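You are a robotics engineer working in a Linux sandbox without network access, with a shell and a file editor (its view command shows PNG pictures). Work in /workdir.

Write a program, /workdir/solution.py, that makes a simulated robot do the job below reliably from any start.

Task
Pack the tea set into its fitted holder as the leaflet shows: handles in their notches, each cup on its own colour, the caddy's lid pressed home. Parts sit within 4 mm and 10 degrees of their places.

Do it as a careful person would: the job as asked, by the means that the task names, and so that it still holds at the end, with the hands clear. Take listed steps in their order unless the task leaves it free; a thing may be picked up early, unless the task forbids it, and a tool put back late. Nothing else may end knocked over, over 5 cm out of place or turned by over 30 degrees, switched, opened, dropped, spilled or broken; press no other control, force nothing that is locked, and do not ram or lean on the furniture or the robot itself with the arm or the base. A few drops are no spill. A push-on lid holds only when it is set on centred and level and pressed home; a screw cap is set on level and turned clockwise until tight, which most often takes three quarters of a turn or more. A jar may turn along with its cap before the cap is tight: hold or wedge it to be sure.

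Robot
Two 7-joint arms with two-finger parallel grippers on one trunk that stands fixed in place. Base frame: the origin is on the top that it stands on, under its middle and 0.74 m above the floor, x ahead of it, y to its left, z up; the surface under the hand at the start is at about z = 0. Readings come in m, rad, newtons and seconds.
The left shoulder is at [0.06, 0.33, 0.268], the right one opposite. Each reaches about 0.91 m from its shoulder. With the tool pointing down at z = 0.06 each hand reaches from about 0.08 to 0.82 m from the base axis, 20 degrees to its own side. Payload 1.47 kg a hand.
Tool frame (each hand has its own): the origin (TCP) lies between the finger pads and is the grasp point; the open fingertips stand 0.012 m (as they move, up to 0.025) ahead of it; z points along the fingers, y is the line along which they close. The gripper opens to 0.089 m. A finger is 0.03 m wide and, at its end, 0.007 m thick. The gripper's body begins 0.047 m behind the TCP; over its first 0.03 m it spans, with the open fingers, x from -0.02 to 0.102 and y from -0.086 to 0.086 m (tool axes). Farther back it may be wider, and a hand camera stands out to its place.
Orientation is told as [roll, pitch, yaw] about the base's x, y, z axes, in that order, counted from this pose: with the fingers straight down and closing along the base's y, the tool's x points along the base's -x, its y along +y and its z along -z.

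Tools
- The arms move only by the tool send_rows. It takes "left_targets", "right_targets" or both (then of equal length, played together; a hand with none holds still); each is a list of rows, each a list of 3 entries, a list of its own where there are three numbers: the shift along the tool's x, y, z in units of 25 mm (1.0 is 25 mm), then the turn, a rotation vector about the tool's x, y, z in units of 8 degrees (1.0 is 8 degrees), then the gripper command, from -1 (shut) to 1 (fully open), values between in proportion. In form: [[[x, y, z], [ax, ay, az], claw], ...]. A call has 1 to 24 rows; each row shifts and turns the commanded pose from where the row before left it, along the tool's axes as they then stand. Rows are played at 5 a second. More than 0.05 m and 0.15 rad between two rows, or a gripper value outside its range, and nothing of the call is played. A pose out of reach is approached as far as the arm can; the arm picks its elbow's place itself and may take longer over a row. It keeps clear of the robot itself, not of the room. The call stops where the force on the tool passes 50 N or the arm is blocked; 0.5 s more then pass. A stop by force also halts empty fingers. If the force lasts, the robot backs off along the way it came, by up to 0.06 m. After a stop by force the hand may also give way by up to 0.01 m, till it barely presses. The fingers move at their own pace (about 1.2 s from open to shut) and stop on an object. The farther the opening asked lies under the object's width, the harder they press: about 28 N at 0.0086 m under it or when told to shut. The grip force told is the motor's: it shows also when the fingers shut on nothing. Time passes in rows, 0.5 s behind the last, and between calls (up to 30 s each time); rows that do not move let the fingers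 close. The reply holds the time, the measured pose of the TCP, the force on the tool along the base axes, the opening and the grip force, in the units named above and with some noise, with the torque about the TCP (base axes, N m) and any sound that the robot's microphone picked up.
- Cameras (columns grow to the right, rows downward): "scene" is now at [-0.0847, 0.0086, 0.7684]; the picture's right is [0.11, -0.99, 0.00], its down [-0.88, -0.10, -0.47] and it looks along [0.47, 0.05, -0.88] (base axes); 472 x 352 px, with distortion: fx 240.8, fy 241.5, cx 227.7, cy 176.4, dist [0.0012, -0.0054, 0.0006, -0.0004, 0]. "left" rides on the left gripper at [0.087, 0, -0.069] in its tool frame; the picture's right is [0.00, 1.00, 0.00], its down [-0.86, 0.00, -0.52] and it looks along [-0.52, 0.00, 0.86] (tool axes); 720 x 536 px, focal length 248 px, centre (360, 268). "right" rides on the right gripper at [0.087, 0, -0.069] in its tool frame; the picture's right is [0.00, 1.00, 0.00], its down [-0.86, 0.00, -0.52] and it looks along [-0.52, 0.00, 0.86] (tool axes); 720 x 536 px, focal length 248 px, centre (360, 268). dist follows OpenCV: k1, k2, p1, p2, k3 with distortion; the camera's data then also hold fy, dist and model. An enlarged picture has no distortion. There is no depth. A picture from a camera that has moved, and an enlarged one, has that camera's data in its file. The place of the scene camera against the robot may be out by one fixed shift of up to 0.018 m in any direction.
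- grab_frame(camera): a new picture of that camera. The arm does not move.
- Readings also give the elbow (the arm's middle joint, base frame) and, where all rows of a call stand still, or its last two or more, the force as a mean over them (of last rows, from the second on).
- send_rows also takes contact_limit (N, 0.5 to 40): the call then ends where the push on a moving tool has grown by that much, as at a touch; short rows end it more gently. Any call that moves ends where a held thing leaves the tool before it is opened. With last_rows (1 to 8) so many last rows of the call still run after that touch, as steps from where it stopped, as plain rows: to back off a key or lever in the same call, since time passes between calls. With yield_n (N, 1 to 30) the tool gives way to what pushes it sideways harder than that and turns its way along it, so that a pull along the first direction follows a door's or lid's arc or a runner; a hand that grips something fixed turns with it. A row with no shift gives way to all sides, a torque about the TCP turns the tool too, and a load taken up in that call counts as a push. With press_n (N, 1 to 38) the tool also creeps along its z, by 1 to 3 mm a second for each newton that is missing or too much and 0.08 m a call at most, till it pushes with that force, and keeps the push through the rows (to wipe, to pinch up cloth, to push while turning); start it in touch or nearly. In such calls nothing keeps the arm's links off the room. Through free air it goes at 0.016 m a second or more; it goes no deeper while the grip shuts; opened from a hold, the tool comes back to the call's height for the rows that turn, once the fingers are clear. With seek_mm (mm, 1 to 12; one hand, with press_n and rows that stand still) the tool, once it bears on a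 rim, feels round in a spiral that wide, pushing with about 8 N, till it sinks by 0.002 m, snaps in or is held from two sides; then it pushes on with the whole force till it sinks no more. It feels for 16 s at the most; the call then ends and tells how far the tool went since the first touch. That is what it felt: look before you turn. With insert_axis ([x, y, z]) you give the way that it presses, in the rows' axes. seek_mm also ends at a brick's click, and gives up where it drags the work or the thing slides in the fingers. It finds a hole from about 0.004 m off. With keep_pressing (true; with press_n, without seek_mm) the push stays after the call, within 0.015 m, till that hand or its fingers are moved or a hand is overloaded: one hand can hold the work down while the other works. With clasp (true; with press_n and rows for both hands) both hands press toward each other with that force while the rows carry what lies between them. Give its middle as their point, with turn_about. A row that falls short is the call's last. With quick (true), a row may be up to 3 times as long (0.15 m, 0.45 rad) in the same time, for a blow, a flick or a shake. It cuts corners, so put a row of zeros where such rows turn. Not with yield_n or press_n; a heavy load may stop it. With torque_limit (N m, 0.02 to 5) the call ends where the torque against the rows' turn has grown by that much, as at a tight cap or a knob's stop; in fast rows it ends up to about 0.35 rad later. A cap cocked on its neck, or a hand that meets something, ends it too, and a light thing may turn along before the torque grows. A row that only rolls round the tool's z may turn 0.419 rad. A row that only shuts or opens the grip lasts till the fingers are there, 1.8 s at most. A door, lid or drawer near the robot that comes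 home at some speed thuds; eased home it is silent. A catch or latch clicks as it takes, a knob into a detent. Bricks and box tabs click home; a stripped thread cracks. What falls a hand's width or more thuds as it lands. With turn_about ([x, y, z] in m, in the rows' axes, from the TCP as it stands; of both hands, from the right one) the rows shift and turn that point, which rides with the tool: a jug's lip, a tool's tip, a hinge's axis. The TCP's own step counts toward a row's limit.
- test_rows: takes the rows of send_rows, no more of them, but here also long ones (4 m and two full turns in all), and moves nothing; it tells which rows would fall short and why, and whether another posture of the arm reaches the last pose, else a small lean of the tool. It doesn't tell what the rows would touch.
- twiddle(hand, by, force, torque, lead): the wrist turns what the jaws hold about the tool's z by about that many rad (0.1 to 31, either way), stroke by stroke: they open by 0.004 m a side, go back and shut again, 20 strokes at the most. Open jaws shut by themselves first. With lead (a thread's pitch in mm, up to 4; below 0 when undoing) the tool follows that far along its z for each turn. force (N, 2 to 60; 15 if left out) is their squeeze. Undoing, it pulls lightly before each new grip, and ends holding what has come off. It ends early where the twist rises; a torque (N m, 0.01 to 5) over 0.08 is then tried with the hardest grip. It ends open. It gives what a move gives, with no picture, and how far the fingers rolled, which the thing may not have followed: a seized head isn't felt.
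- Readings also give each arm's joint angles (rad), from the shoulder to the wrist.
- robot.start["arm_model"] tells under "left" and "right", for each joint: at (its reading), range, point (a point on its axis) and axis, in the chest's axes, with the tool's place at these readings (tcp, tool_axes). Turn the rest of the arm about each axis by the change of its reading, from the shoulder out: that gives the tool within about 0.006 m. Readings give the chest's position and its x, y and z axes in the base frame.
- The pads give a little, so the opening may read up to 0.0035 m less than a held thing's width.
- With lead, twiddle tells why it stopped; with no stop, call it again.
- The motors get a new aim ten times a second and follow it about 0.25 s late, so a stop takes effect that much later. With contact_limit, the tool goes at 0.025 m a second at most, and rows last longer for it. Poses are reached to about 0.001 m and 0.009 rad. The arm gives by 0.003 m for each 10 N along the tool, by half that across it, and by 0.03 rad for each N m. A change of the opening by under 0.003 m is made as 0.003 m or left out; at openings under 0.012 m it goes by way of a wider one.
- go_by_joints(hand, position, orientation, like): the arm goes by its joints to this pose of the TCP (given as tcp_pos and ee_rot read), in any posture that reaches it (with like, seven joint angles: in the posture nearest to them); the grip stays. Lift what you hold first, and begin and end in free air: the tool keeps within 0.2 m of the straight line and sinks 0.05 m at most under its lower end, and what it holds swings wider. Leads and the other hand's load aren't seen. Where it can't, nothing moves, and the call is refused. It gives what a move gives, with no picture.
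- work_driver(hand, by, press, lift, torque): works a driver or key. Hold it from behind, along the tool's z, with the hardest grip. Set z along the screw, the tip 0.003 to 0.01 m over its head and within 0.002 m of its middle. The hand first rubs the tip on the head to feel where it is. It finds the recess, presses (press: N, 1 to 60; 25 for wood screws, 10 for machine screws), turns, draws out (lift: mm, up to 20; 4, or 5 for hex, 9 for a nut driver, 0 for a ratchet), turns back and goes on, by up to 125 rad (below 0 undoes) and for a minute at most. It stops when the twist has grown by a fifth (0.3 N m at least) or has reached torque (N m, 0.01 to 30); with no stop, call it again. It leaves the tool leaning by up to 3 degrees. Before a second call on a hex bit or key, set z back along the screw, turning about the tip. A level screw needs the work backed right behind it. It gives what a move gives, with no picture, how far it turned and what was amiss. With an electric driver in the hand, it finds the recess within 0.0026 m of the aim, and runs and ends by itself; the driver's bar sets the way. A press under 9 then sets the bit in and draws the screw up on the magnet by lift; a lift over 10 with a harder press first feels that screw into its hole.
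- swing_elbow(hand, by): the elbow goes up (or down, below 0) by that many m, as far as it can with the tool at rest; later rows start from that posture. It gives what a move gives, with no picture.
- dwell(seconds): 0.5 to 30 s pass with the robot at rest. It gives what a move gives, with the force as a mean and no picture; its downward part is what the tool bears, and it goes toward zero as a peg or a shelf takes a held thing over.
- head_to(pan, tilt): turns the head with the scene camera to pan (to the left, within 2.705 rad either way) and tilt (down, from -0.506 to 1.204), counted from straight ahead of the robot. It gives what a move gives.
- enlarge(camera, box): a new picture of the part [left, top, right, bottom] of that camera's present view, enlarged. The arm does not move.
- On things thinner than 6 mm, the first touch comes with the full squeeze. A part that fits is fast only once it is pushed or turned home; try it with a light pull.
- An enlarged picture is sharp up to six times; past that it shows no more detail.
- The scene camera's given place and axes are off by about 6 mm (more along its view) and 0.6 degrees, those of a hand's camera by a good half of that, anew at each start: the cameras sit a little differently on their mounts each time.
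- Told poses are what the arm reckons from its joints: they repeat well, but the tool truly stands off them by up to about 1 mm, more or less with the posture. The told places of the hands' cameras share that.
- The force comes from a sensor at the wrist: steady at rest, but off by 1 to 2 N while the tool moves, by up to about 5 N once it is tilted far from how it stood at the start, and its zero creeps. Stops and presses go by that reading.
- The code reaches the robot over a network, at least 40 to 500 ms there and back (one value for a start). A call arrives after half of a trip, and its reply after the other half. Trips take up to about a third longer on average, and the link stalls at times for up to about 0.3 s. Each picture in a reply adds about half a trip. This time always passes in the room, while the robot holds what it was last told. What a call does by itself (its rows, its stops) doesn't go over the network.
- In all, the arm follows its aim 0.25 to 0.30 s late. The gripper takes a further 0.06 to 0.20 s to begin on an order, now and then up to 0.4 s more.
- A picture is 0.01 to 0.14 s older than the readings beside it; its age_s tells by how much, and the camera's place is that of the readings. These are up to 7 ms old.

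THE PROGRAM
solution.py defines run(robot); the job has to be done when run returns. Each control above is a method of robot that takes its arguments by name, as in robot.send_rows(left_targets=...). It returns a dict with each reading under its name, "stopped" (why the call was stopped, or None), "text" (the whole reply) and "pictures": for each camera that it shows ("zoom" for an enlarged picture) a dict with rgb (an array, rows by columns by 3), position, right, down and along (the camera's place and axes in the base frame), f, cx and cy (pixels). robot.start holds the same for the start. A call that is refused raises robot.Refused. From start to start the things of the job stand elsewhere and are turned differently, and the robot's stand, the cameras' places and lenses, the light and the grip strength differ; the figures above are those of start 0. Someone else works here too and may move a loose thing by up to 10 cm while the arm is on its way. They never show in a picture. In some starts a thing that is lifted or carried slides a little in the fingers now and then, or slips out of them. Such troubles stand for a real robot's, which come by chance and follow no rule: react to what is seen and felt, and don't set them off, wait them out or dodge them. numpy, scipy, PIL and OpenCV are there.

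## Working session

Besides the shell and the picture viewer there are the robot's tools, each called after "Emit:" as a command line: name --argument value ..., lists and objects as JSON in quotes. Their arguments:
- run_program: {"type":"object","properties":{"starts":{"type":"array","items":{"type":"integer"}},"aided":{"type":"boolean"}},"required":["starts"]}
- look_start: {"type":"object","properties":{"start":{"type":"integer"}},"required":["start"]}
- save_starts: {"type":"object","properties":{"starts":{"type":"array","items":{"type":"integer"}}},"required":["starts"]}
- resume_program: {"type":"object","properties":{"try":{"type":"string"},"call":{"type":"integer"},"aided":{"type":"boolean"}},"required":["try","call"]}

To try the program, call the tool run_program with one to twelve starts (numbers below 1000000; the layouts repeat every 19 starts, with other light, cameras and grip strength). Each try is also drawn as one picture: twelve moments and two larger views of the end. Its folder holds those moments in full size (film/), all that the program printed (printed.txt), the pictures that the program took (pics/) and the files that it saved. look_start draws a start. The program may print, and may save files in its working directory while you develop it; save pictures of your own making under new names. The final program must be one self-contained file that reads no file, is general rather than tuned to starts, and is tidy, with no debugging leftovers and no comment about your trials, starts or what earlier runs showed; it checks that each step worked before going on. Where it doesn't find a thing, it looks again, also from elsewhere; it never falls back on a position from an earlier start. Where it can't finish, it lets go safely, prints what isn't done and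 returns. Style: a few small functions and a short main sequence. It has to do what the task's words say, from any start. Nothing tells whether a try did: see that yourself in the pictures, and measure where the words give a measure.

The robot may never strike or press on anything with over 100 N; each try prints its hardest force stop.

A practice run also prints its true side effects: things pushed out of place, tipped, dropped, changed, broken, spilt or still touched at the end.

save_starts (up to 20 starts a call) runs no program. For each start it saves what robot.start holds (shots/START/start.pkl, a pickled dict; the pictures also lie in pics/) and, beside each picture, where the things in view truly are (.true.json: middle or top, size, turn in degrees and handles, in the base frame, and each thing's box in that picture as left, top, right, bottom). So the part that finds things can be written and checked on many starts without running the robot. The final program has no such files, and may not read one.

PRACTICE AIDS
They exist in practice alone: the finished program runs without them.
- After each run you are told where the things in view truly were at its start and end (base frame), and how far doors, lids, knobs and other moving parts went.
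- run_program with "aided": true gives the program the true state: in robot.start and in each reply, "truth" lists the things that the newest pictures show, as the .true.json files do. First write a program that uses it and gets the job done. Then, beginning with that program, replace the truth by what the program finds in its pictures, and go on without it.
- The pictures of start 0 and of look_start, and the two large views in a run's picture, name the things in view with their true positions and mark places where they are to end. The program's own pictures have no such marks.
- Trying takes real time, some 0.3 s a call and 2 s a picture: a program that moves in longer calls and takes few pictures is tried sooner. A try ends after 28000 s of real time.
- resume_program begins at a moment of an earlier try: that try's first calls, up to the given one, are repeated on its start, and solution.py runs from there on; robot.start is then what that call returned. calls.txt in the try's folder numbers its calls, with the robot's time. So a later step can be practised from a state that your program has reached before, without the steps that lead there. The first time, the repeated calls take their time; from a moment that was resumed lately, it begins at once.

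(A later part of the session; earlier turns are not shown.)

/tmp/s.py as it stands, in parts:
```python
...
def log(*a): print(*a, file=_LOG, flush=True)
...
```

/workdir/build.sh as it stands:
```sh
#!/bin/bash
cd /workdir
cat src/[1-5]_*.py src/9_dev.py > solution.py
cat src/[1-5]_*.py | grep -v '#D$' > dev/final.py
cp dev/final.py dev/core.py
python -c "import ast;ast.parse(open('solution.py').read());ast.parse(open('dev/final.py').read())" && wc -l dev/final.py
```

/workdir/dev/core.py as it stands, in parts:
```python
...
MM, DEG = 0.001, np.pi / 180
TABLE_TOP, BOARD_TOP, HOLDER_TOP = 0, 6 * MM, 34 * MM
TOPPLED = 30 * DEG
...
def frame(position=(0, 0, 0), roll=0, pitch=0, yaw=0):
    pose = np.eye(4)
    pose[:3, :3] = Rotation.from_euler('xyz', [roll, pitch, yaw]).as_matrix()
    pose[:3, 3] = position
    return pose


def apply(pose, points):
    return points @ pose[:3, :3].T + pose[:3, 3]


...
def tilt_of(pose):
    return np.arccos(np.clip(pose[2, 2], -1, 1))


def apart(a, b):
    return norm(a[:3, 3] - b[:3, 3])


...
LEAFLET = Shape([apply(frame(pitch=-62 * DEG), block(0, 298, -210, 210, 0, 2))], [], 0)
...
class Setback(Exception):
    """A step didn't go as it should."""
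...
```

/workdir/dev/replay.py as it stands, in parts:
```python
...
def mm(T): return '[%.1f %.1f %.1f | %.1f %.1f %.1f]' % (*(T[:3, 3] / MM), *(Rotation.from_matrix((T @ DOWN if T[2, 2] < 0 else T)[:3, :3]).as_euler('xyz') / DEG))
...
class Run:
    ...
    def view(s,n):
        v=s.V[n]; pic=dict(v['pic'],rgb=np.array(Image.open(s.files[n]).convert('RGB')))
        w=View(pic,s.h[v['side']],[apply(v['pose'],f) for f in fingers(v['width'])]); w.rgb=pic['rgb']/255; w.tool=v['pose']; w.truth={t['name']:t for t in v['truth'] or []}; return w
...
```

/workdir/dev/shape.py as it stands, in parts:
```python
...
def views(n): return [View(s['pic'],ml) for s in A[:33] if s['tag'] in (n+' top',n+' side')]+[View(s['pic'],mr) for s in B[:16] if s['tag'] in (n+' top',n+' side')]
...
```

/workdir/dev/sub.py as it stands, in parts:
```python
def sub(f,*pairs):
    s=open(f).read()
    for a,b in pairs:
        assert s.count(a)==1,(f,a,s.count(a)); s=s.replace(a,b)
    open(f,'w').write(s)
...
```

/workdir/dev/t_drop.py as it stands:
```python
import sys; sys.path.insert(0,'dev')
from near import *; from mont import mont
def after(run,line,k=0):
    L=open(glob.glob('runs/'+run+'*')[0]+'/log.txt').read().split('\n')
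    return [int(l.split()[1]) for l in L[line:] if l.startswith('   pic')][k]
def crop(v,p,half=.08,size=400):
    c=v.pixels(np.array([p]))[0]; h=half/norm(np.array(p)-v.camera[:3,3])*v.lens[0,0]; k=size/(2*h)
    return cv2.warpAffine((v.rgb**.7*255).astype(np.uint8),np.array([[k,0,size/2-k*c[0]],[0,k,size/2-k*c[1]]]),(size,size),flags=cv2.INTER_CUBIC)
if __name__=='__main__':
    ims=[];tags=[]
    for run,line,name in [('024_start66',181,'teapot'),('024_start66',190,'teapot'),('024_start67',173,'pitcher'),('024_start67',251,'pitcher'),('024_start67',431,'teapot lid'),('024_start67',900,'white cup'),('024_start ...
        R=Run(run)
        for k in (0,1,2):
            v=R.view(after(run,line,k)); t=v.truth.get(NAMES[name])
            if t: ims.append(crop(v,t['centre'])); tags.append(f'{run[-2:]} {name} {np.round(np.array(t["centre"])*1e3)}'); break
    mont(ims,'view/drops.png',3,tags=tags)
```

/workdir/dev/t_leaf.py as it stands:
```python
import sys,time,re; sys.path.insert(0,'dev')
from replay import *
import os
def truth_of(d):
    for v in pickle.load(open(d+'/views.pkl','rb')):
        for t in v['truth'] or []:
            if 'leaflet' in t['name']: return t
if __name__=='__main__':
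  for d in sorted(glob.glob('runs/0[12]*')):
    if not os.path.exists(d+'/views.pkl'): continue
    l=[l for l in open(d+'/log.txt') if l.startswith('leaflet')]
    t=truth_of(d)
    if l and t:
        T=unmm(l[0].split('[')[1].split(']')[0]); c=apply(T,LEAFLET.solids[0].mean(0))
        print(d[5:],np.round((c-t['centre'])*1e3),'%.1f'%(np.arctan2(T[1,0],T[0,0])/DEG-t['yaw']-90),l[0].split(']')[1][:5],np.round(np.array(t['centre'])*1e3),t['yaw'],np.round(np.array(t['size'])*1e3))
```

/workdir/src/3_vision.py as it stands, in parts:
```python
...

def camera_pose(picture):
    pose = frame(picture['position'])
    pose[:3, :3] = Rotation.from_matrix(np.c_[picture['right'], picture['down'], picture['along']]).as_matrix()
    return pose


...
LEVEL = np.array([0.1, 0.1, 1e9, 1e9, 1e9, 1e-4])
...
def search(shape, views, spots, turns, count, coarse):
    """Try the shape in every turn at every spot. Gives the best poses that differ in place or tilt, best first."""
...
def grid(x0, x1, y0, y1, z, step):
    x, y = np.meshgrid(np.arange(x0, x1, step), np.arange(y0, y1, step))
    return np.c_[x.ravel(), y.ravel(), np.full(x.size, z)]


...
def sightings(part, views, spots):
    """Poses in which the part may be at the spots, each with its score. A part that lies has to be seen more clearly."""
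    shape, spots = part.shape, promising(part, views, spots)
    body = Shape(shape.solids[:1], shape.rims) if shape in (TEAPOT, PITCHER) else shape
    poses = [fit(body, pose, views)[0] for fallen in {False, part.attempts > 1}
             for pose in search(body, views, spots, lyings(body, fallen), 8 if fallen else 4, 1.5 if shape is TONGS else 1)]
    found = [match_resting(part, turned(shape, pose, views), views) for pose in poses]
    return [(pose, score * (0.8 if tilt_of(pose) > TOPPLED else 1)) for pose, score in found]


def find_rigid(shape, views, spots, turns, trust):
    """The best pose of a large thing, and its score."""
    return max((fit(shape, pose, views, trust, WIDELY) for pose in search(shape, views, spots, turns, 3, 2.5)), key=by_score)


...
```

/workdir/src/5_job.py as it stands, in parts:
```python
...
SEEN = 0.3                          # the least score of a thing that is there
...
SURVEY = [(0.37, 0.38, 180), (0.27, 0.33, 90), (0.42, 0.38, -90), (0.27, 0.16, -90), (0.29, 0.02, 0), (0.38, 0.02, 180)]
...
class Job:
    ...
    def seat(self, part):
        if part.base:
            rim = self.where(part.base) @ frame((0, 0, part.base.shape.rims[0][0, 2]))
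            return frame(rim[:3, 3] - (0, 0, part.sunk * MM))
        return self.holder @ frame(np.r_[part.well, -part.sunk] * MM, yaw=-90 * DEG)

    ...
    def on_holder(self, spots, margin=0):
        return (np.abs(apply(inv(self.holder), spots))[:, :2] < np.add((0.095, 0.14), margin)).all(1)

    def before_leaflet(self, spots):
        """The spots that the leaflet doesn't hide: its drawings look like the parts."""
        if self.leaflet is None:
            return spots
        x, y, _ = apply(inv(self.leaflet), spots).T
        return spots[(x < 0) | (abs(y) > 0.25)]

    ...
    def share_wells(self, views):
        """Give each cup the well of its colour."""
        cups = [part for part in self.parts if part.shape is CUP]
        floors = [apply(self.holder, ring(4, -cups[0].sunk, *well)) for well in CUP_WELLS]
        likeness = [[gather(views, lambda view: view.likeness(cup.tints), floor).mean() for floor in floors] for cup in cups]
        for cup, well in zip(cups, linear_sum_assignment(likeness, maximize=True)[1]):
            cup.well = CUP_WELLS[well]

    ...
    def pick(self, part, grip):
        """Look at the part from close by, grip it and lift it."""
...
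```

```bash
cd /workdir && cat src/5_job.py
```

```text
# ---------------------------------------------------------------- the job

SEEN = 0.3                          # the least score of a thing that is there
SLACK = 8 * MM                      # by which the jaws open wider than a part to let it go
SURVEY = [(0.37, 0.38, 180), (0.27, 0.33, 90), (0.42, 0.38, -90), (0.27, 0.16, -90), (0.29, 0.02, 0), (0.38, 0.02, 180)]
HOLDER_SPOTS = grid(0.2, 0.5, -0.25, 0.25, HOLDER_TOP, 7 * MM)
ATTEMPTS = 8


def grips(part):
    """Tool poses in the part's frame, by lean about the jaws' line, turn about the part's axis and shift along it."""
    hold, leans, turns, shifts, lengthwise = part.hold, range(-45, 46, 15), range(-90, 90, 15), [0], (0, 0, -1)
    if part.shape is TONGS:
        turns, shifts, lengthwise = [0], range(-30, 31, 10), (1, 0, 0)
    elif part.toppled:
        leans, shifts = range(-165, 181, 15), range(0, int(hold.height) - 3, 10)
    elif part.shape.keyed:
        turns = range(-45, 46, 15)
    back = frame((0, 0, hold.depth * MM - fingertip(hold.width * MM)))
    spots = {shift: (np.multiply(shift, lengthwise) + (0, 0, hold.height)) * MM for shift in shifts}
    return {(lean, turn + half, shift): frame(spot, yaw=(turn + half) * DEG) @ DOWN @ frame(pitch=lean * DEG) @ back
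            for lean in leans for turn in turns for half in (0, 180) for shift, spot in spots.items()}


def load_box(part, held):
    points = apply(held, part.shape.surface)
    return block(*np.c_[points.min(0), points.max(0)].ravel() / MM)


class Job:
    def __init__(self, robot):
        self.parts, self.hands = tea_set(), [Hand(robot, 'left'), Hand(robot, 'right')]
        self.hand, self.holder, self.leaflet = self.hands[1], None, None
        self.survey_heights = cycle((0.3, 0.24))

    # What stands where

    def where(self, part):
        """A packed part's pose is kept in the holder's frame, a loose part's in the robot's."""
        return self.holder @ part.pose if part.packed else part.pose

    def seat(self, part):
        if part.base:
            rim = self.where(part.base) @ frame((0, 0, part.base.shape.rims[0][0, 2]))
            return frame(rim[:3, 3] - (0, 0, part.sunk * MM))
        return self.holder @ frame(np.r_[part.well, -part.sunk] * MM, yaw=-90 * DEG)

    def sits(self, part, pose):
        off = inv(self.seat(part)) @ pose
        return norm(off[:3, 3]) < 3.5 * MM and (norm(turn_of(off)) if part.shape.keyed else tilt_of(off)) < 8 * DEG

    def cloud(self, but=None):
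        things = [(HOLDER, self.holder), (LEAFLET, self.leaflet)]
        things += [(part.shape, self.where(part)) for part in self.parts if part is not but]
        return np.vstack([np.zeros((0, 3))] + [apply(pose, shape.surface) for shape, pose in things if pose is not None])

    def on_holder(self, spots, margin=0):
        return (np.abs(apply(inv(self.holder), spots))[:, :2] < np.add((0.095, 0.14), margin)).all(1)

    def before_leaflet(self, spots):
        """The spots that the leaflet doesn't hide: its drawings look like the parts."""
        if self.leaflet is None:
            return spots
        x, y, _ = apply(inv(self.leaflet), spots).T
        return spots[(x < 0) | (abs(y) > 0.25)]

    def rest(self):
        hand = self.hand
        hand.withdraw(0.2)
        hand.opening = WIDE
        with suppress(Setback):
            hand.travel(hand.rest, self.cloud())
        hand.unwind()

    def use(self, hand):
        if hand is not self.hand or hand.wound:
            self.rest()
        self.hand = hand
        return hand

    # Finding things

    def view_from(self, pose, box=FAR_BOX):
        self.hand.travel(pose, self.cloud())
        return self.hand.look(box)

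    def views_over_holder(self, height, box):
        return [self.view_from(self.holder @ frame((0, 0, height), yaw=yaw * self.hand.sign * DEG) @ DOWN, box)
                for yaw in (90, -90)]

    def calibrate(self, views):
        """Find the holder in two views that face each other, and calibrate the hand's camera on it."""
        hand = self.hand
        (first, score), (second, _) = (find_rigid(HOLDER, [view], HOLDER_SPOTS, spins(80), FREE) for view in views)
        if score < SEEN or apart(first, second) > 0.04:
            raise Setback('the holder was not found')
        holder = frame((*(first + second)[:2, 3] / 2, HOLDER_TOP), yaw=np.arctan2(first[1, 0], first[0, 0]))
        hand.mount = inv(views[0].told) @ holder @ inv(first) @ views[0].camera
        self.holder = calibrate(hand, holder, views)
        self.holder = calibrate(hand, self.holder, views + self.views_over_holder(0.11, NEAR_BOX))
        board = apply(self.holder, along(rectangle(-110, 110, -180, 180, -28), 5 * MM)[0])
        hand.board_tint = np.median(gather(views, lambda view: view.tint, board), axis=0)
        log('holder', hand.side, mm(self.holder), 'mount', mm(hand.mount), '%.2f' % score)  #D

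    def find_holder(self, views, blinds=()):
        """Measure where the holder is now: it is loose."""
        packed = [apply(self.where(part), solid) for part in self.parts if part.packed for solid in part.shape.solids]
        masked = [view.without([*packed, *blinds]) for view in views]
        found = fit(HOLDER, self.holder, masked, UPRIGHT)
        if found[1] < SEEN + 0.1:
            found = max(found, find_rigid(HOLDER, views, HOLDER_SPOTS, spins(80), LEVEL), key=by_score)
        log('refit', mm(found[0]), '%.2f' % found[1])  #D
        if found[1] < SEEN:
            raise Setback('the holder was not found')
        self.holder = found[0]

    def share_wells(self, views):
        """Give each cup the well of its colour."""
        cups = [part for part in self.parts if part.shape is CUP]
        floors = [apply(self.holder, ring(4, -cups[0].sunk, *well)) for well in CUP_WELLS]
        likeness = [[gather(views, lambda view: view.likeness(cup.tints), floor).mean() for floor in floors] for cup in cups]
        for cup, well in zip(cups, linear_sum_assignment(likeness, maximize=True)[1]):
            cup.well = CUP_WELLS[well]

    def assign(self, parts, found):
        """Share the places of the sightings among the parts, so that their scores add up to the most. Gives those seen."""
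        places, best = [], {}
        for part, pose, score in sorted((sighting for sighting in found if sighting[2] > SEEN), key=lambda s: -s[2]):
            middle = apply(pose, part.shape.surface.mean(0))[:2]
            place = next((k for k, other in enumerate(places) if norm(middle - other) < 0.03), len(places))
            places += [middle] * (place == len(places))
            best.setdefault((parts.index(part), place), (score, pose))
        scores = [[best.get((row, place), [0])[0] for place in range(len(places))] for row in range(len(parts))]
        pairs = [pair for pair in zip(*linear_sum_assignment(scores, maximize=True)) if pair in best]
        for row, place in pairs:
            parts[row].pose = best[row, place][1]
            log('found', parts[row].name, mm(parts[row].pose), '%.2f' % best[row, place][0])  #D
        return [parts[row] for row, _ in pairs]

    def survey(self):
        """Look over the table with both hands for the holder, the leaflet and the parts that are not packed."""
        loose, found, of_holder = [part for part in self.parts if not part.packed], [], []
        height = next(self.survey_heights)
        for hand in self.hands[::-1]:
            self.use(hand).opening = WIDE
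            views = [self.view_from(frame((x, y * hand.sign, height), yaw=yaw * hand.sign * DEG) @ DOWN) for x, y, yaw in SURVEY]
            if hand.board_tint is None:
                self.calibrate(views[-2:])
            else:
                self.find_holder(views[-2:])
            spots = grid(0.04, 0.6, -0.03, 0.64, 3 * MM, 2.5 * MM) * (1, hand.sign, 1)
            spots = self.before_leaflet(spots[~self.on_holder(spots, 0.01)])
            found += [(part, pose, score) for part in loose for pose, score in sightings(part, views, spots)
                      if abs(part.shape.lowest(pose) - BOARD_TOP / 2) < 6 * MM]
            of_holder += views[-2:]
        self.assign(loose, found)
        if self.leaflet is None:
            self.share_wells(of_holder[-2:])
            self.leaflet, _ = find_rigid(LEAFLET, of_holder, grid(0.4, 0.7, -0.3, 0.3, 0, 7 * MM),
                                         [frame(yaw=yaw * DEG) for yaw in range(-30, 31, 3)], LEVEL)
            log('leaflet', mm(self.leaflet), _)  #D

    def look_round(self, part):
        """Look for a part from three sides of the place where it was last, however it may lie. Tells if it was seen."""
        near = part.pose
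        hand = self.use(min(self.hands, key=lambda hand: norm(near[:2, 3] - hand.base)))
        hand.opening = WIDE
        radius, bearing = hand.polar(near)[:2]
        views = [self.view_from(hand.unpolar(max(radius, 0.24), bearing, 0.22, 0, 0, twist * DEG)) for twist in (-80, 0, 80)]
        x, y = near[:2, 3]
        spots = grid(x - 0.15, x + 0.15, y - 0.15, y + 0.15, 3 * MM, 2.5 * MM)
        upper, cloud = self.on_holder(spots), self.cloud(but=part)
        spots = np.vstack([spots[~upper], cloud[(cloud[:, 2] > HOLDER_TOP + 0.015) & self.on_holder(cloud)],
                           *(spots[upper] * (1, 1, 0) + (0, 0, HOLDER_TOP - sunk) for sunk in (0, 0.012))])
        taken = np.array([apply(self.where(other), other.shape.surface.mean(0)) for other in self.parts
                          if other is not part and other.pose is not None]).reshape(-1, 3)
        found = [(pose, score) for pose, score in sightings(part, views, self.before_leaflet(spots))
                 if part.shape.lowest(pose) > -4 * MM and (norm(taken - apply(pose, part.shape.surface.mean(0)), axis=1) > 0.025).all()]
        found += [match_resting(part, near, views), match(part, [self.seat(part)], views, LEVEL)]
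        for pose, score in found: log('   seen', mm(pose), '%.2f' % score)  #D
        return self.assign([part], [(part, *sighting) for sighting in found])

    def find(self, part):
        """Look as widely as it takes: after a failure the old views are not trusted."""
        if part.attempts > 1:
            self.rest()
        if part.pose is None or part.attempts % 3 == 0:
            self.survey()
        if part.pose is None or part.attempts > 1 and not self.look_round(part):
            raise Setback('it was not found')

    # Choosing a grip

    def costs(self, part, pose, spare, approach=()):
        """For each grip that has room with the part at the pose, and at these distances before: how awkward it is."""
        cloud = np.vstack([self.cloud(but=part), apply(pose, part.shape.surface)])
        local = apply(inv(pose), cloud)
        cloud = cloud[(norm(local[:, :2], axis=1) > (part.hold.width / 2 + 5) * MM) & (norm(local, axis=1) < 0.3)]
        boxes, costs = gripper(part.hold.width * MM + spare), {}
        for (lean, turn, shift), grip in grips(part).items():
            tool = pose @ grip
            twist, wrist = abs(self.hand.polar(tool)[5]), self.hand.polar(tool @ frame((0, 0, -0.2)))[0]
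            if (tool[2, 2] < -0.45 and twist < 160 * DEG and wrist > 0.14
                    and min(room := clearance(boxes, tool, cloud)) > 1.5 * MM
                    and all(clearance(boxes, backed(tool, way), cloud).min() > 1.5 * MM for way in approach)):
                costs[lean, turn, shift] = (np.maximum(6 * MM / room - 0.4, 0).sum() + (abs(lean) + abs(shift)) / 30
                                            + (twist / (150 * DEG)) ** 4 + max(0, 0.21 - wrist) / 0.015 + abs(tool[2, 1])
                                            + part.shape.keyed * ((1 + np.cos(turn * DEG)) / 4 + (turn % 30 == 0) / 3))
        return costs

    def plan(self, part, seat):
        """Choose a hand. Gives its grip and the part's turn in the seat for which there is room, or else None."""
        table = grips(part)
        for hand in sorted(self.hands, key=lambda hand: norm(part.pose[:2, 3] - hand.base)):
            self.use(hand)
            picks = self.costs(part, part.pose, part.hold.spare * MM, (0.015, 0.03))
            puts = self.costs(part, raised(seat, part.gap * MM), SLACK)
            pairs = [(picks[a] + puts[b] + 0.6 * part.leans.count(a[0]), a, b) for a in picks for b in puts
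                     if a == b or a[0] == b[0] and not part.shape.keyed]
            tried, out_of_reach = 0, set()
            for cost, a, b in sorted(pairs):
                if a in out_of_reach or tried > 40:
                    continue
                tried += 1
                pick, put = part.pose @ table[a], seat @ table[b]
                if not hand.reaches(backed(pick, 0.06), pick):
                    out_of_reach.add(a)
                elif hand.reaches(raised(pick, 0.03), raised(put, 0.05), put):
                    log('plan', part.name, hand.side, a, b, '%.2f %.2f' % (picks[a], puts[b]), 'tries', tried)  #D
                    part.leans += (a[0],)
                    return table[a], frame(yaw=(b[1] - a[1]) * DEG)
        return None

    # Handling a part

    def pick(self, part, grip):
        """Look at the part from close by, grip it and lift it."""
        hand = self.hand
        hand.opening = (part.hold.width + part.hold.spare) * MM
        pose, score = match_resting(part, part.pose, [self.view_from(backed(part.pose @ grip, 0.06), NEAR_BOX)])
        log('close', part.name, mm(pose), 'moved', mm(inv(part.pose) @ pose), '%.2f' % score)  #D
        if score < SEEN or apart(pose, part.pose) > 9 * MM:
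            raise Setback('it is not where it was')
        part.pose = pose
        hand.move(backed(pose @ grip, 0.045))
        if hand.feel(pose @ grip) > 3 * MM:
            raise Setback('the fingers met something')
        hand.grip(0)
        if not hand.holds or abs(hand.width - part.hold.width * MM) > 4.5 * MM and not part.toppled:
            raise Setback('the grip missed it')
        hand.gripped = hand.held = inv(hand.pose) @ pose
        hand.move(raised(hand.pose, 15 * MM), step=8 * MM)
        self.measure(part)

    def measure(self, part):
        """See how the part sits in the hand. Gives the view."""
        hand = self.hand
        view = hand.look(NEAR_BOX)
        pose, score = match_held(part, hand.pose @ hand.gripped, view, hand.pose)
        log('held', part.name, mm(inv(hand.pose) @ pose), 'slid', mm(inv(hand.held) @ inv(hand.pose) @ pose), '%.2f' % score)  #D
        if not hand.holds or score < SEEN / 2:
            raise Setback('it is not in the hand as it should be')
        hand.held = inv(hand.pose) @ pose
        if tilt_of(inv(hand.gripped) @ hand.held) > 20 * DEG:
            raise Setback('it has swung in the hand')
        return view

    def line_up(self, part, spin):
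        """Carry the part over its seat, and look at both till they agree."""
        hand = self.hand
        for _ in range(4):
            hover = raised(self.seat(part) @ spin @ inv(hand.held), part.sunk * MM + MARGIN)
            if apart(hand.pose, hover) > 8 * MM:
                hand.travel(hover, self.cloud(but=part), load_box(part, hand.held))
            else:
                hand.move(hover)
            view = self.measure(part)
            self.find_holder([view], [apply(hand.pose @ hand.held, solid) for solid in part.shape.solids])
            off = inv(raised(self.seat(part) @ spin, part.sunk * MM + MARGIN)) @ hand.pose @ hand.held
            log('hover', mm(self.holder), 'off', mm(off))  #D
            if norm(off[:3, 3]) < 2 * MM and norm(turn_of(off)) < 3 * DEG:
                return

    def put(self, part, spin):
        """Lower the part into its seat by touch. If it keeps catching on the rim, feel round for the seat."""
        hand = self.hand
        for attempt in range(3):
            self.line_up(part, spin)
            seated = self.seat(part) @ spin @ inv(hand.held)
            deep_enough = seated[2, 3] + (part.sunk / 2 if part.gap else 3) * MM
            hand.move(raised(seated, (part.sunk + 5) * MM))
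            hand.feel(raised(seated, (part.gap or -4) * MM))
            if attempt == 2 and not part.shape.keyed and hand.pose[2, 3] > deep_enough:
                hand.play([hand.pose] * 2, press_n=6, seek_mm=4, insert_axis=(-hand.pose[2, :3]).tolist())
            log('lowered', part.name, mm(inv(self.seat(part) @ spin) @ hand.pose @ hand.held))  #D
            if hand.pose[2, 3] < deep_enough or not hand.holds:
                return
            hand.move(raised(seated, part.sunk * MM + MARGIN), step=8 * MM)
        raise Setback('it does not go into its seat')

    def stand_up(self, part):
        """Hold the part over the freest spot of the table, as upright as there is room for."""
        hand, cloud = self.hand, self.cloud(but=part)
        spots = grid(0.28, 0.45, 0.1, 0.45, BOARD_TOP, 0.02) * (1, hand.sign, 1)
        spot = max(spots, key=lambda spot: norm(cloud[::10, :2] - spot[:2], axis=1).min())
        bearing, choices = hand.polar(frame(spot))[1], []
        for lean in np.arange(-60, 61, 5) * DEG:
            for twist in np.arange(-150, 151, 30) * DEG:
                tool = hand.unpolar(0, bearing, 0, 0, lean, twist)
                pose = tool @ hand.held
                tool = frame(spot - (*pose[:2, 3], part.shape.lowest(pose))) @ tool
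                if clearance(gripper(hand.width + SLACK), tool, cloud).min() > 1.5 * MM:
                    choices.append((raised(tool, MARGIN), tilt_of(pose) + abs(twist) / 30))
        for tool, _ in sorted(choices, key=by_score):
            if hand.reaches(raised(hand.pose, 0.03), raised(tool, 0.03), raised(tool, -MARGIN)):
                log('stand up', mm(tool), 'part', mm(tool @ hand.held))  #D
                return hand.travel(tool, cloud, load_box(part, hand.held))

    def set_down(self, part):
        """Stand the part on the table, if it is still in the hand."""
        hand = self.hand
        hand.grip(0)
        if hand.holds:
            with suppress(Setback):
                self.stand_up(part)
            hand.feel(raised(hand.pose, -4 * MM - part.shape.lowest(hand.pose @ hand.held)))

    def let_go(self, part):
        hand = self.hand
        if hand.held is not None:
            part.pose, hand.held = hand.pose @ hand.held, None
        if hand.holds:
            hand.grip(max(hand.width, part.hold.width * MM) + SLACK)
        hand.rise(0.05)

    def carry(self, part):
        """Take the part to its seat or, if no one grip serves at both ends, to a better place on the table."""
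        direct = not part.toppled and self.plan(part, self.seat(part))
        plan = direct or self.plan(part, part.pose)
        if not plan:
            raise Setback('no grip has room')
        grip, spin = plan
        try:
            self.pick(part, grip)
            if not direct:
                raise Setback('it has to be set down and gripped anew')
            self.put(part, spin)
        except Setback:
            if self.hand.held is not None:
                self.set_down(part)
            raise
        finally:
            self.let_go(part)

    def seen_in_seat(self, part, views):
        """The part's pose if the views show it in its seat, or else None."""
        seat = self.seat(part)
        pose, score = match(part, [seat], [view.without(floor=seat[2, 3] + part.sunk * MM) for view in views], LEVEL)
        log('check', part.name, mm(inv(seat) @ pose), '%.2f' % score)  #D
        return pose if score > SEEN and self.sits(part, pose) else None

    def press(self, lid):
        """Push the lid home with the shut fingertips on its middle, till it snaps."""
        hand = self.hand
        top = self.seat(lid)[:3, 3] + (0, 0, lid.shape.surface[:, 2].max() + fingertip(0))
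        tool = hand.unpolar(*hand.polar(frame(top))[:3], 0, 0, hand.polar(hand.pose)[5])
        hand.grip(0)
        for _ in range(2):
            hand.move(raised(tool, 0.05), raised(tool, 0.015))
            hand.feel(raised(tool, -4 * MM))
            hand.play([hand.pose] * 15, press_n=38)
            hand.rise(0.035)
            if any('snap' in either.heard for either in self.hands):
                return
        raise Setback('it does not snap home')

    def pack(self, part):
        part.attempts += 1
        self.find(part)
        pose = part.pose
        if part.shape is CADDY_LID or not self.sits(part, pose):
            self.carry(part)
            pose = self.seen_in_seat(part, [self.hand.look(NEAR_BOX)])
        if pose is None:
            raise Setback('it does not sit in its seat')
        if part.shape is CADDY_LID:
            self.press(part)
        part.pose, part.packed = inv(self.holder) @ (pose if part.shape is CADDY else self.seat(part)), True

    def inspect(self):
        """Look over the holder once more, for any part on top that has left its seat since it was packed."""
        self.use(self.hand).opening = WIDE
        views = self.views_over_holder(0.17, NEAR_BOX)
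        self.find_holder(views)
        for part in self.parts:
            on_top = part.packed and all(other.base is not part for other in self.parts)
            if on_top and self.seen_in_seat(part, views) is None:
                part.pose, part.packed = self.where(part), False

    def next_part(self):
        return next((part for part in self.parts
                     if not part.packed and part.attempts < ATTEMPTS and (not part.base or part.base.packed)), None)


def run(robot):
    robot = Spy(robot)  #D
    job = Job(robot)
    for hand in job.hands:
        hand.unwind()
    while part := job.next_part():
        try:
            job.pack(part)
            if not job.next_part():
                job.inspect()
        except (Setback, robot.Refused) as setback:
            print(f'{part.name}: {setback}')
            log('SETBACK', part.name, setback)  #D
    job.rest()
    left = [part.name for part in job.parts if not part.packed]
    print('Not packed: ' + ', '.join(left) if left else 'The tea set is packed.')
    finish(job)  #D
```

```bash
cd /workdir && cat dev/t_leaf2.py && cat dev/replay.py && cat dev/sub.py && cat H L && ls && ls dev
```

```text
import sys,time,re; sys.path.insert(0,'dev')
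from t_leaf import *
spots,turns=grid(0.4,0.7,-0.3,0.3,0,7*MM),[frame(yaw=yaw*DEG) for yaw in range(-30,31,3)]
for d in sys.argv[1:]:
    R=Run(d); t=truth_of(R.d)
    right=[n for n,v in R.V.items() if v['side']=='right'][:6]; left=[n for n,v in R.V.items() if v['side']=='left'][:6]
    V={n:R.view(n) for n in right+left}; out=[]
    for ns in (right,left,right[2:]+left[2:]):
        t0=time.time(); views=[V[n] for n in ns]
        fits=[fit(LEAFLET,p,views,LEVEL,WIDELY) for p in search(LEAFLET,views,spots,turns,4,2.5)]
        T,s=max(fits,key=by_score); c=(apply(T,LEAFLET.solids[0].mean(0))-t['centre'])*1e3+(22,0,0)
        out.append('%4.0f %4.0f %5.1f s%.2f'%(c[0],c[1],np.arctan2(T[1,0],T[0,0])/DEG-t['yaw']-90,s))
    print(d[4:],' | '.join(out),'%.0fs'%(time.time()-t0),flush=True)
import sys,pickle,types,glob,json; sys.path.insert(0,'dev')
from core import *; from show import *
from PIL import Image
NAMES={'teapot':'clay teapot','pitcher':'white pitcher','infuser':'deep infuser','sieve':'shallow sieve','teapot lid':'clay teapot lid','caddy':'red tea caddy','caddy lid':'gold caddy lid','tongs':'bamboo tongs',**{c+' cup':f'small {c} cup' for c in CUP_TINTS}}
PARTS={p.name:p for p in tea_set()}
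def middle(part,pose):
    P=np.vstack(part.shape.solids); return apply(pose,(P.max(0)+P.min(0))/2)
def mm(T): return '[%.1f %.1f %.1f | %.1f %.1f %.1f]' % (*(T[:3, 3] / MM), *(Rotation.from_matrix((T @ DOWN if T[2, 2] < 0 else T)[:3, :3]).as_euler('xyz') / DEG))
def unmm(s):
    v=[float(x) for x in s.replace('|',' ').strip('[] ').split()]; return frame(np.array(v[:3])*MM,*(np.array(v[3:])*DEG))
class Run:
    def __init__(s,d):
        s.d=glob.glob('runs/'+d+'*')[0]; s.V={v['n']:v for v in pickle.load(open(s.d+'/views.pkl','rb'))}; s.h={}; s.files=dict(zip(s.V,sorted(glob.glob(s.d+'/pics/*_zoom.png'),key=lambda f:int(f.split('/')[-1].split('_')[0]))))
        for side in ('left','right'):
            s.h[side]=types.SimpleNamespace(side=side,mount=[v['mount'] for v in s.V.values() if v['side']==side][-1],board_tint=0)
        for side,h in s.h.items():
            vs=[s.view(n) for n in [n for n,v in s.V.items() if v['side']==side][:6]]
            H=unmm([l for l in open(s.d+'/log.txt') if l.startswith('holder '+side)][0].split('[')[1].split(']')[0]); h.holder=s.holder=H
            h.board_tint=np.median(gather(vs,lambda v:v.tint,apply(H,along(rectangle(-110,110,-180,180,-28),5*MM)[0])),0)
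    def view(s,n):
        v=s.V[n]; pic=dict(v['pic'],rgb=np.array(Image.open(s.files[n]).convert('RGB')))
        w=View(pic,s.h[v['side']],[apply(v['pose'],f) for f in fingers(v['width'])]); w.rgb=pic['rgb']/255; w.tool=v['pose']; w.truth={t['name']:t for t in v['truth'] or []}; return w
def full(v,items=()):
    im=(v.rgb*255*(.75+.25*v.clear[...,None])).astype(np.uint8)
    for sh,p,col in items:
        for u in v.pixels(outline(sh,p,v,3*MM)[0]): cv2.circle(im,(int(u[0]*16),int(u[1]*16)),16,col,-1,cv2.LINE_AA,4)
    return im
def sub(f,*pairs):
    s=open(f).read()
    for a,b in pairs:
        assert s.count(a)==1,(f,a,s.count(a)); s=s.replace(a,b)
    open(f,'w').write(s)
def between(f,a,b,new):
    s=open(f).read(); i=s.index(a); j=s.index(b,i) if b else len(s); open(f,'w').write(s[:i]+new+s[j:])
#!/bin/bash
grep -n -v "^   " runs/$1*/log.txt | cut -c1-150 | sed -n "${2:-1},${3:-400}p"
#!/bin/bash
# L run from-pattern count : full log lines
grep -n -m1 -A${3:-40} -- "$2" runs/$1*/log.txt | sed -e 's/the force on the tool changed by as much as was asked; the commanded pose now lies on the line of the rows[^.]*/TOUCH/' -e "s/{'contact_limit': \([0-9]*\)}/c\1/" -e 's/ {} / /' -e 's/ None / /' | cut -c1-${4:-230}
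H
L
build.sh
dev
pics
runs
shots
solution.py
src
src_old
start0
view
base.py
calib0.py
core.py
final.py
geo.py
hook_drop.py
hook_reach.py
hook_topple.py
mont.py
mount14.pkl
mounts.pkl
near.py
outl.py
refine.py
replay.py
shape.py
shape2.py
shape3.py
shape4.py
show.py
slides.py
sub.py
survey_script.py
t_caddy.py
t_calib.py
t_drop.py
t_found.py
t_grips.py
t_holder.py
t_leaf.py
t_leaf2.py
t_lying.py
t_match.py
t_near.py
t_parts.py
t_plan.py
t_round.py
t_show.py
t_sits.py
track.py
vis0.py
```

```bash
cd /workdir && ls runs | tail -30 && ls runs/023_*79* && cat runs/023_*79*/printed.txt | tail -20 && cat dev/t_round.py && cat dev/t_leaf.py && df -h . | tail -1
```

```text
018_start54
018_start55
018_start56
019_start48
019_start49
019_start50
019_start52
020_start54
020_start55
020_start56
020_start57
020_start58
021_start59
021_start60
021_start61
021_start62
021_start63
022_start60
023_start60
023_start64
023_start65
023_start79
024_start66
024_start67
024_start68
024_start69
025_start70
025_start71
025_start72
025_start73
calls.txt
film
film.png
hands.pkl
log.txt
pics
printed.txt
solution.py
views.pkl
teapot: stopped in row 13 (left hand): the held thing left the tool; the commanded pose is now the measured one
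pitcher: it has to be set down and gripped anew
The tea set is packed.
import sys,time; sys.path.insert(0,'dev')
from t_drop import *
from t_plan import job_from
for run in sys.argv[1:]:
  R=Run(run); L=open(R.d+'/log.txt').read().split('\n')
  for line,l in enumerate(L):
    m=re.match(r'DROP (.*?) (\[.*\])',l)
    if not m: continue
    name=m[1]; job,P=job_from(run,line); part=P[name]; part.attempts=2
    k=next(i for i in range(line,len(L)) if L[i].startswith('   seen'))
    ns=[int(l.split()[1]) for l in L[:k] if l.startswith('   pic')][-3:]
    views=[R.view(n) for n in ns]; it=iter(views); part.pose=unmm(m[2])
    job.use=lambda h:h; job.view_from=lambda *a:next(it)
    sc=[]; assign=job.assign; job.assign=lambda p,f:(sc.extend(sorted(x[2] for x in f)[::-1]),assign(p,f))[1]
    t=time.time(); ok=job.look_round(part); tr=[v.truth.get(NAMES[name]) for v in views]; tr=[x for x in tr if x]
    out=(run[-2:],name,bool(ok),'%.2f'%sc[0],mm(part.pose),'tilt %.0f'%(tilt_of(part.pose)/DEG),'err',np.round((middle(part,part.pose)-tr[0]['centre'])*1e3) if tr else None,'%.0fs'%(time.time()-t))
    job.hand=min(job.hands,key=lambda h:norm(part.pose[:2,3]-h.base)); extra=''
    if part.toppled:
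        picks=job.costs(part,part.pose,part.hold.spare*MM,(.015,.03)); puts=job.costs(part,part.pose,SLACK); both=[a for a in picks if a in puts]
        extra=(len(both),sorted(both,key=lambda a:picks[a]+puts[a])[:2])
    print(*out,extra)
import sys,time,re; sys.path.insert(0,'dev')
from replay import *
import os
def truth_of(d):
    for v in pickle.load(open(d+'/views.pkl','rb')):
        for t in v['truth'] or []:
            if 'leaflet' in t['name']: return t
if __name__=='__main__':
  for d in sorted(glob.glob('runs/0[12]*')):
    if not os.path.exists(d+'/views.pkl'): continue
    l=[l for l in open(d+'/log.txt') if l.startswith('leaflet')]
    t=truth_of(d)
    if l and t:
        T=unmm(l[0].split('[')[1].split(']')[0]); c=apply(T,LEAFLET.solids[0].mean(0))
        print(d[5:],np.round((c-t['centre'])*1e3),'%.1f'%(np.arctan2(T[1,0],T[0,0])/DEG-t['yaw']-90),l[0].split(']')[1][:5],np.round(np.array(t['centre'])*1e3),t['yaw'],np.round(np.array(t['size'])*1e3))
/dev/vda        252G  3.2G   78G   4% /
```

```bash
cd /workdir && cp -r src /workdir/src_bak_025 && cat > /tmp/e1.py <<'EOF'
import sys; sys.path.insert(0,'dev')
from sub import *
J='src/5_job.py'; V='src/3_vision.py'
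sub(J,
("SEEN = 0.3                          # the least score of a thing that is there\n",""),
("HOLDER_SPOTS = grid(0.2, 0.5, -0.25, 0.25, HOLDER_TOP, 7 * MM)\n",
 "HOLDER_SPOTS = grid(0.2, 0.5, -0.25, 0.25, HOLDER_TOP, 7 * MM)\nLEAFLET_SPOTS = grid(0.4, 0.7, -0.3, 0.3, TABLE_TOP, 7 * MM)\n"),
('''    def before_leaflet(self, spots):
        """The spots that the leaflet doesn't hide: its drawings look like the parts."""
        if self.leaflet is None:
            return spots
''','''    def in_the_open(self, spots):
        """The spots that are neither under the robot's trunk nor behind the leaflet, whose drawings look like parts."""
        spots = spots[norm(spots[:, :2], axis=1) > 0.13]
        if self.leaflet is None:
            return spots
'''),
("self.before_leaflet(spots[~self.on_holder(spots, 0.01)])","self.in_the_open(spots[~self.on_holder(spots, 0.01)])"),
("self.before_leaflet(spots))","self.in_the_open(spots))"),
("loose, found, of_holder = [part for part in self.parts if not part.packed], [], []","loose, found, middle_views = [part for part in self.parts if not part.packed], [], []"),
("            of_holder += views[-2:]\n","            middle_views += views[2:]\n"),
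('''            self.share_wells(of_holder[-2:])
            self.leaflet, _ = find_rigid(LEAFLET, of_holder, grid(0.4, 0.7, -0.3, 0.3, 0, 7 * MM),
                                         [frame(yaw=yaw * DEG) for yaw in range(-30, 31, 3)], LEVEL)
            log('leaflet', mm(self.leaflet), _)  #D
''','''            self.share_wells(middle_views[-2:])
        turns = [frame(yaw=yaw * DEG) for yaw in range(-30, 31, 3)]
        self.leaflet, _ = find_rigid(LEAFLET, middle_views, LEAFLET_SPOTS, turns, LEVEL)
        log('leaflet', mm(self.leaflet), _)  #D
'''),
('''    def carry(self, part):
        """Take the part to its seat or, if no one grip serves at both ends, to a better place on the table."""
        direct = not part.toppled and self.plan(part, self.seat(part))
        plan = direct or self.plan(part, part.pose)
        if not plan:
            raise Setback('no grip has room')
        grip, spin = plan
        try:
            self.pick(part, grip)
            if not direct:
                raise Setback('it has to be set down and gripped anew')
''','''    def make_room(self, part):
        """Set the part's nearest loose neighbour aside."""
        loose = [other for other in self.parts if other is not part and not other.packed and other.pose is not None]
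        nearest = min(loose, key=lambda other: apart(other.pose, part.pose), default=None)
        if nearest and apart(nearest.pose, part.pose) < 0.1:
            self.carry(nearest, aside=True)

    def carry(self, part, aside=False):
        """Take the part to its seat or, if no one grip serves at both ends, to a better place on the table."""
        direct = not (aside or part.toppled) and self.plan(part, self.seat(part))
        plan = direct or self.plan(part, part.pose)
        if not plan:
            if not aside:
                self.make_room(part)
            raise Setback('no grip has room')
        grip, spin = plan
        try:
            self.pick(part, grip)
            if not direct:
                raise Setback(f'the {part.name} had to be set down elsewhere first')
'''))
sub(V,
("def camera_pose(picture):","SEEN = 0.3      # the least score of a thing that is there\n\n\ndef camera_pose(picture):"),
('''    """Poses in which the part may be at the spots, each with its score. A part that lies has to be seen more clearly."""''',
 '''    """Poses in which the part may be at the spots, each with its score, which favours a part that stands."""'''),
("    return [(pose, score * (0.8 if tilt_of(pose) > TOPPLED else 1)) for pose, score in found]",
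 "    return [(pose, SEEN + (score - SEEN) * (0.6 if tilt_of(pose) > TOPPLED else 1)) for pose, score in found]"),
("search(shape, views, spots, turns, 3, 2.5)","search(shape, views, spots, turns, 4, 2.5)"))
EOF
python /tmp/e1.py && ./build.sh && cat > dev/t_leaf3.py <<'EOF'
import sys,time,re; sys.path.insert(0,'dev')
from t_leaf import *
turns=[frame(yaw=yaw*DEG) for yaw in range(-30,31,3)]
for d in sys.argv[1:]:
    R=Run(d); t=truth_of(R.d)
    # surveys: six views in a row at the survey places
    ns=list(R.V); sv=[]
    for i,n in enumerate(ns[:-5]):
        ok=all(norm(R.V[ns[i+k]]['pose'][:2,3]*(1,1 if R.V[n]['side']=='left' else -1)-SURVEY[k][:2])<.01 and R.V[ns[i+k]]['side']==R.V[n]['side'] for k in range(6))
        if ok: sv.append(ns[i:i+6])
    for a,b in list(zip(sv[::2],sv[1::2]))[1:4]:
        t0=time.time(); views=[R.view(n) for n in a[2:]+b[2:]]
        T,s=find_rigid(LEAFLET,views,LEAFLET_SPOTS,turns,LEVEL); c=(apply(T,LEAFLET.solids[0].mean(0))-t['centre'])*1e3+(22,0,0)
        print(d,'z%.2f'%R.V[a[0]]['pose'][2,3],'%4.0f %4.0f %5.1f s%.2f'%(c[0],c[1],np.arctan2(T[1,0],T[0,0])/DEG-t['yaw']-90,s),'%.0fs'%(time.time()-t0),flush=True)
EOF
(python dev/t_leaf3.py 024_start66 024_start67 024_start68 024_start69 023_start79 023_start60 > /tmp/a.txt 2>&1 &) ; python dev/t_leaf3.py 025_start70 025_start71 025_start72 025_start73 021_start60; sleep 20; cat /tmp/a.txt
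```

```text
1101 dev/final.py
025_start70 z0.24    1    6   0.3 s0.66 3s
025_start70 z0.30    1    3   0.3 s0.59 3s
025_start70 z0.24    1   -5   0.3 s0.66 3s
025_start71 z0.24   -1   -2   0.1 s0.62 3s
025_start71 z0.30   -1   -0   0.0 s0.56 3s
025_start71 z0.24   -1   -1   0.1 s0.61 3s
025_start72 z0.24   -1   -3   0.3 s0.61 2s
025_start72 z0.30   -1   -1   0.4 s0.55 2s
025_start72 z0.24   -1   -3   0.3 s0.61 3s
025_start73 z0.24    0   -3   0.4 s0.61 2s
025_start73 z0.30   -0   -2   0.1 s0.58 2s
025_start73 z0.24    0   -2   0.3 s0.62 2s
021_start60 z0.24    0   -1   0.2 s0.60 2s
021_start60 z0.30   -0    0   0.1 s0.59 2s
024_start66 z0.24    0   -1   0.8 s0.60 3s
024_start66 z0.30   -0    1   0.7 s0.56 3s
024_start67 z0.24    1   -6  -0.4 s0.52 3s
024_start67 z0.30    1    1  -0.4 s0.47 3s
024_start67 z0.24    2   -5  -0.4 s0.52 3s
024_start68 z0.24    1   -1  -0.3 s0.63 2s
024_start68 z0.30    2    1  -0.7 s0.58 2s
024_start68 z0.24    2   -1  -0.6 s0.63 2s
024_start69 z0.24    1   -1   0.7 s0.66 2s
024_start69 z0.30    1    0   0.5 s0.61 2s
```

```bash
cd /workdir && (python dev/t_round.py 024_start66 024_start67 024_start68 024_start69 > /tmp/a.txt 2>&1 &) ; timeout 560 python dev/t_round.py 025_start70 025_start71 025_start72 025_start73 | cut -c1-200; sleep 10; cat /tmp/a.txt | cut -c1-200
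```

```text
70 teapot True 0.39 [432.1 115.6 34.6 | -89.5 -33.1 -90.5] tilt 90 err [1. 1. 1.] 12s (16, [(90, -30, 0), (90, -30, 10)])
70 teapot lid True 0.48 [361.0 289.9 6.0 | -0.0 0.2 -0.0] tilt 0 err [0. 1. 0.] 7s 
70 caddy lid True 0.79 [383.8 -211.8 6.6 | -0.9 -2.3 0.0] tilt 2 err [0. 0. 0.] 5s 
70 white cup True 0.51 [457.8 -132.1 23.0 | -73.9 -61.6 50.5] tilt 82 err [ 1. -1.  0.] 4s (10, [(-90, 150, 30), (-75, 150, 30)])
70 green cup True 0.46 [285.6 -201.6 22.9 | -81.3 7.3 -9.0] tilt 81 err [1. 1. 1.] 4s (0, [])
70 yellow cup True 0.83 [303.2 -129.0 34.2 | 0.6 0.4 0.0] tilt 1 err [0. 1. 0.] 4s 
71 teapot True 0.36 [382.1 163.2 34.8 | -89.7 32.5 -133.1] tilt 90 err [ 0. -0.  1.] 12s (14, [(-90, 150, 0), (-90, 150, 10)])
71 pitcher True 0.55 [219.3 -1.0 92.7 | 7.4 42.3 -169.3] tilt 137 err [-203. -221.   40.] 7s (329, [(-90, 195, 0), (-75, 195, 20)])
71 sieve True 0.73 [353.7 304.2 6.5 | -0.5 1.6 -0.1] tilt 2 err [-0. -1. -0.] 7s 
71 teapot lid True 0.42 [434.2 333.8 6.1 | 0.1 0.2 -0.0] tilt 0 err [-1. -0.  0.] 7s 
71 caddy lid False 0.28 [324.4 -193.2 73.5 | 0.7 -0.2 7.8] tilt 1 err [ 13. -21.  51.] 6s 
71 white cup True 0.49 [448.4 -331.8 22.9 | 81.6 -20.0 -14.1] tilt 82 err [ 0. -1.  0.] 5s (114, [(-45, 255, 0), (45, 75, 0)])
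71 green cup True 0.78 [328.7 -86.8 34.2 | -0.1 -0.1 -0.2] tilt 0 err [-0.  0.  0.] 4s 
71 blue cup True 0.76 [338.1 -298.8 6.0 | -0.2 -0.2 -0.0] tilt 0 err [ 0. -1. -0.] 6s 
71 tongs True 0.71 [293.2 -16.9 51.5 | -1.4 -15.7 -88.8] tilt 16 err [-1. -1. -1.] 13s 
72 infuser True 0.42 [215.5 -3.5 75.4 | 3.2 -47.0 0.0] tilt 133 err [-165. -204.   40.] 6s (306, [(-90, 0, 10), (-75, -15, 20)])
72 white cup True 0.82 [387.0 -143.2 34.3 | -0.1 0.8 0.0] tilt 1 err [-1. -0.  0.] 5s 
72 blue cup True 0.76 [320.3 -139.1 34.2 | 0.8 0.6 0.0] tilt 1 err [-1. -0.  0.] 4s 
72 yellow cup True 0.47 [301.7 -239.2 22.9 | 74.1 -61.9 -52.6] tilt 83 err [-1. -0.  0.] 5s (45, [(-90, 210, 0), (-75, 210, 10)])
73 infuser True 0.32 [488.4 227.0 15.7 | -0.1 73.1 -0.0] tilt 73 err [  90. -162.   -4.] 7s (7, [(105, 180, 0), (90, 180, 10)])
73 sieve True 0.70 [253.7 425.9 6.1 | 0.1 0.4 -0.1] tilt 0 err [-0. -1. -1.] 6s 
73 caddy True 0.50 [352.3 -107.3 26.7 | 89.8 7.4 -179.6] tilt 90 err [ 0. -0. -0.] 5s (131, [(-60, 255, 0), (-75, -90, 0)])
73 green cup True 0.75 [389.9 -108.3 6.0 | -0.2 -0.1 -0.0] tilt 0 err [ 1. -0. -0.] 5s 
73 yellow cup True 0.54 [316.1 -11.7 54.5 | 16.8 68.6 28.9] tilt 110 err [1. 0. 0.] 4s (50, [(-90, 180, 30), (-105, 180, 20)])
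```

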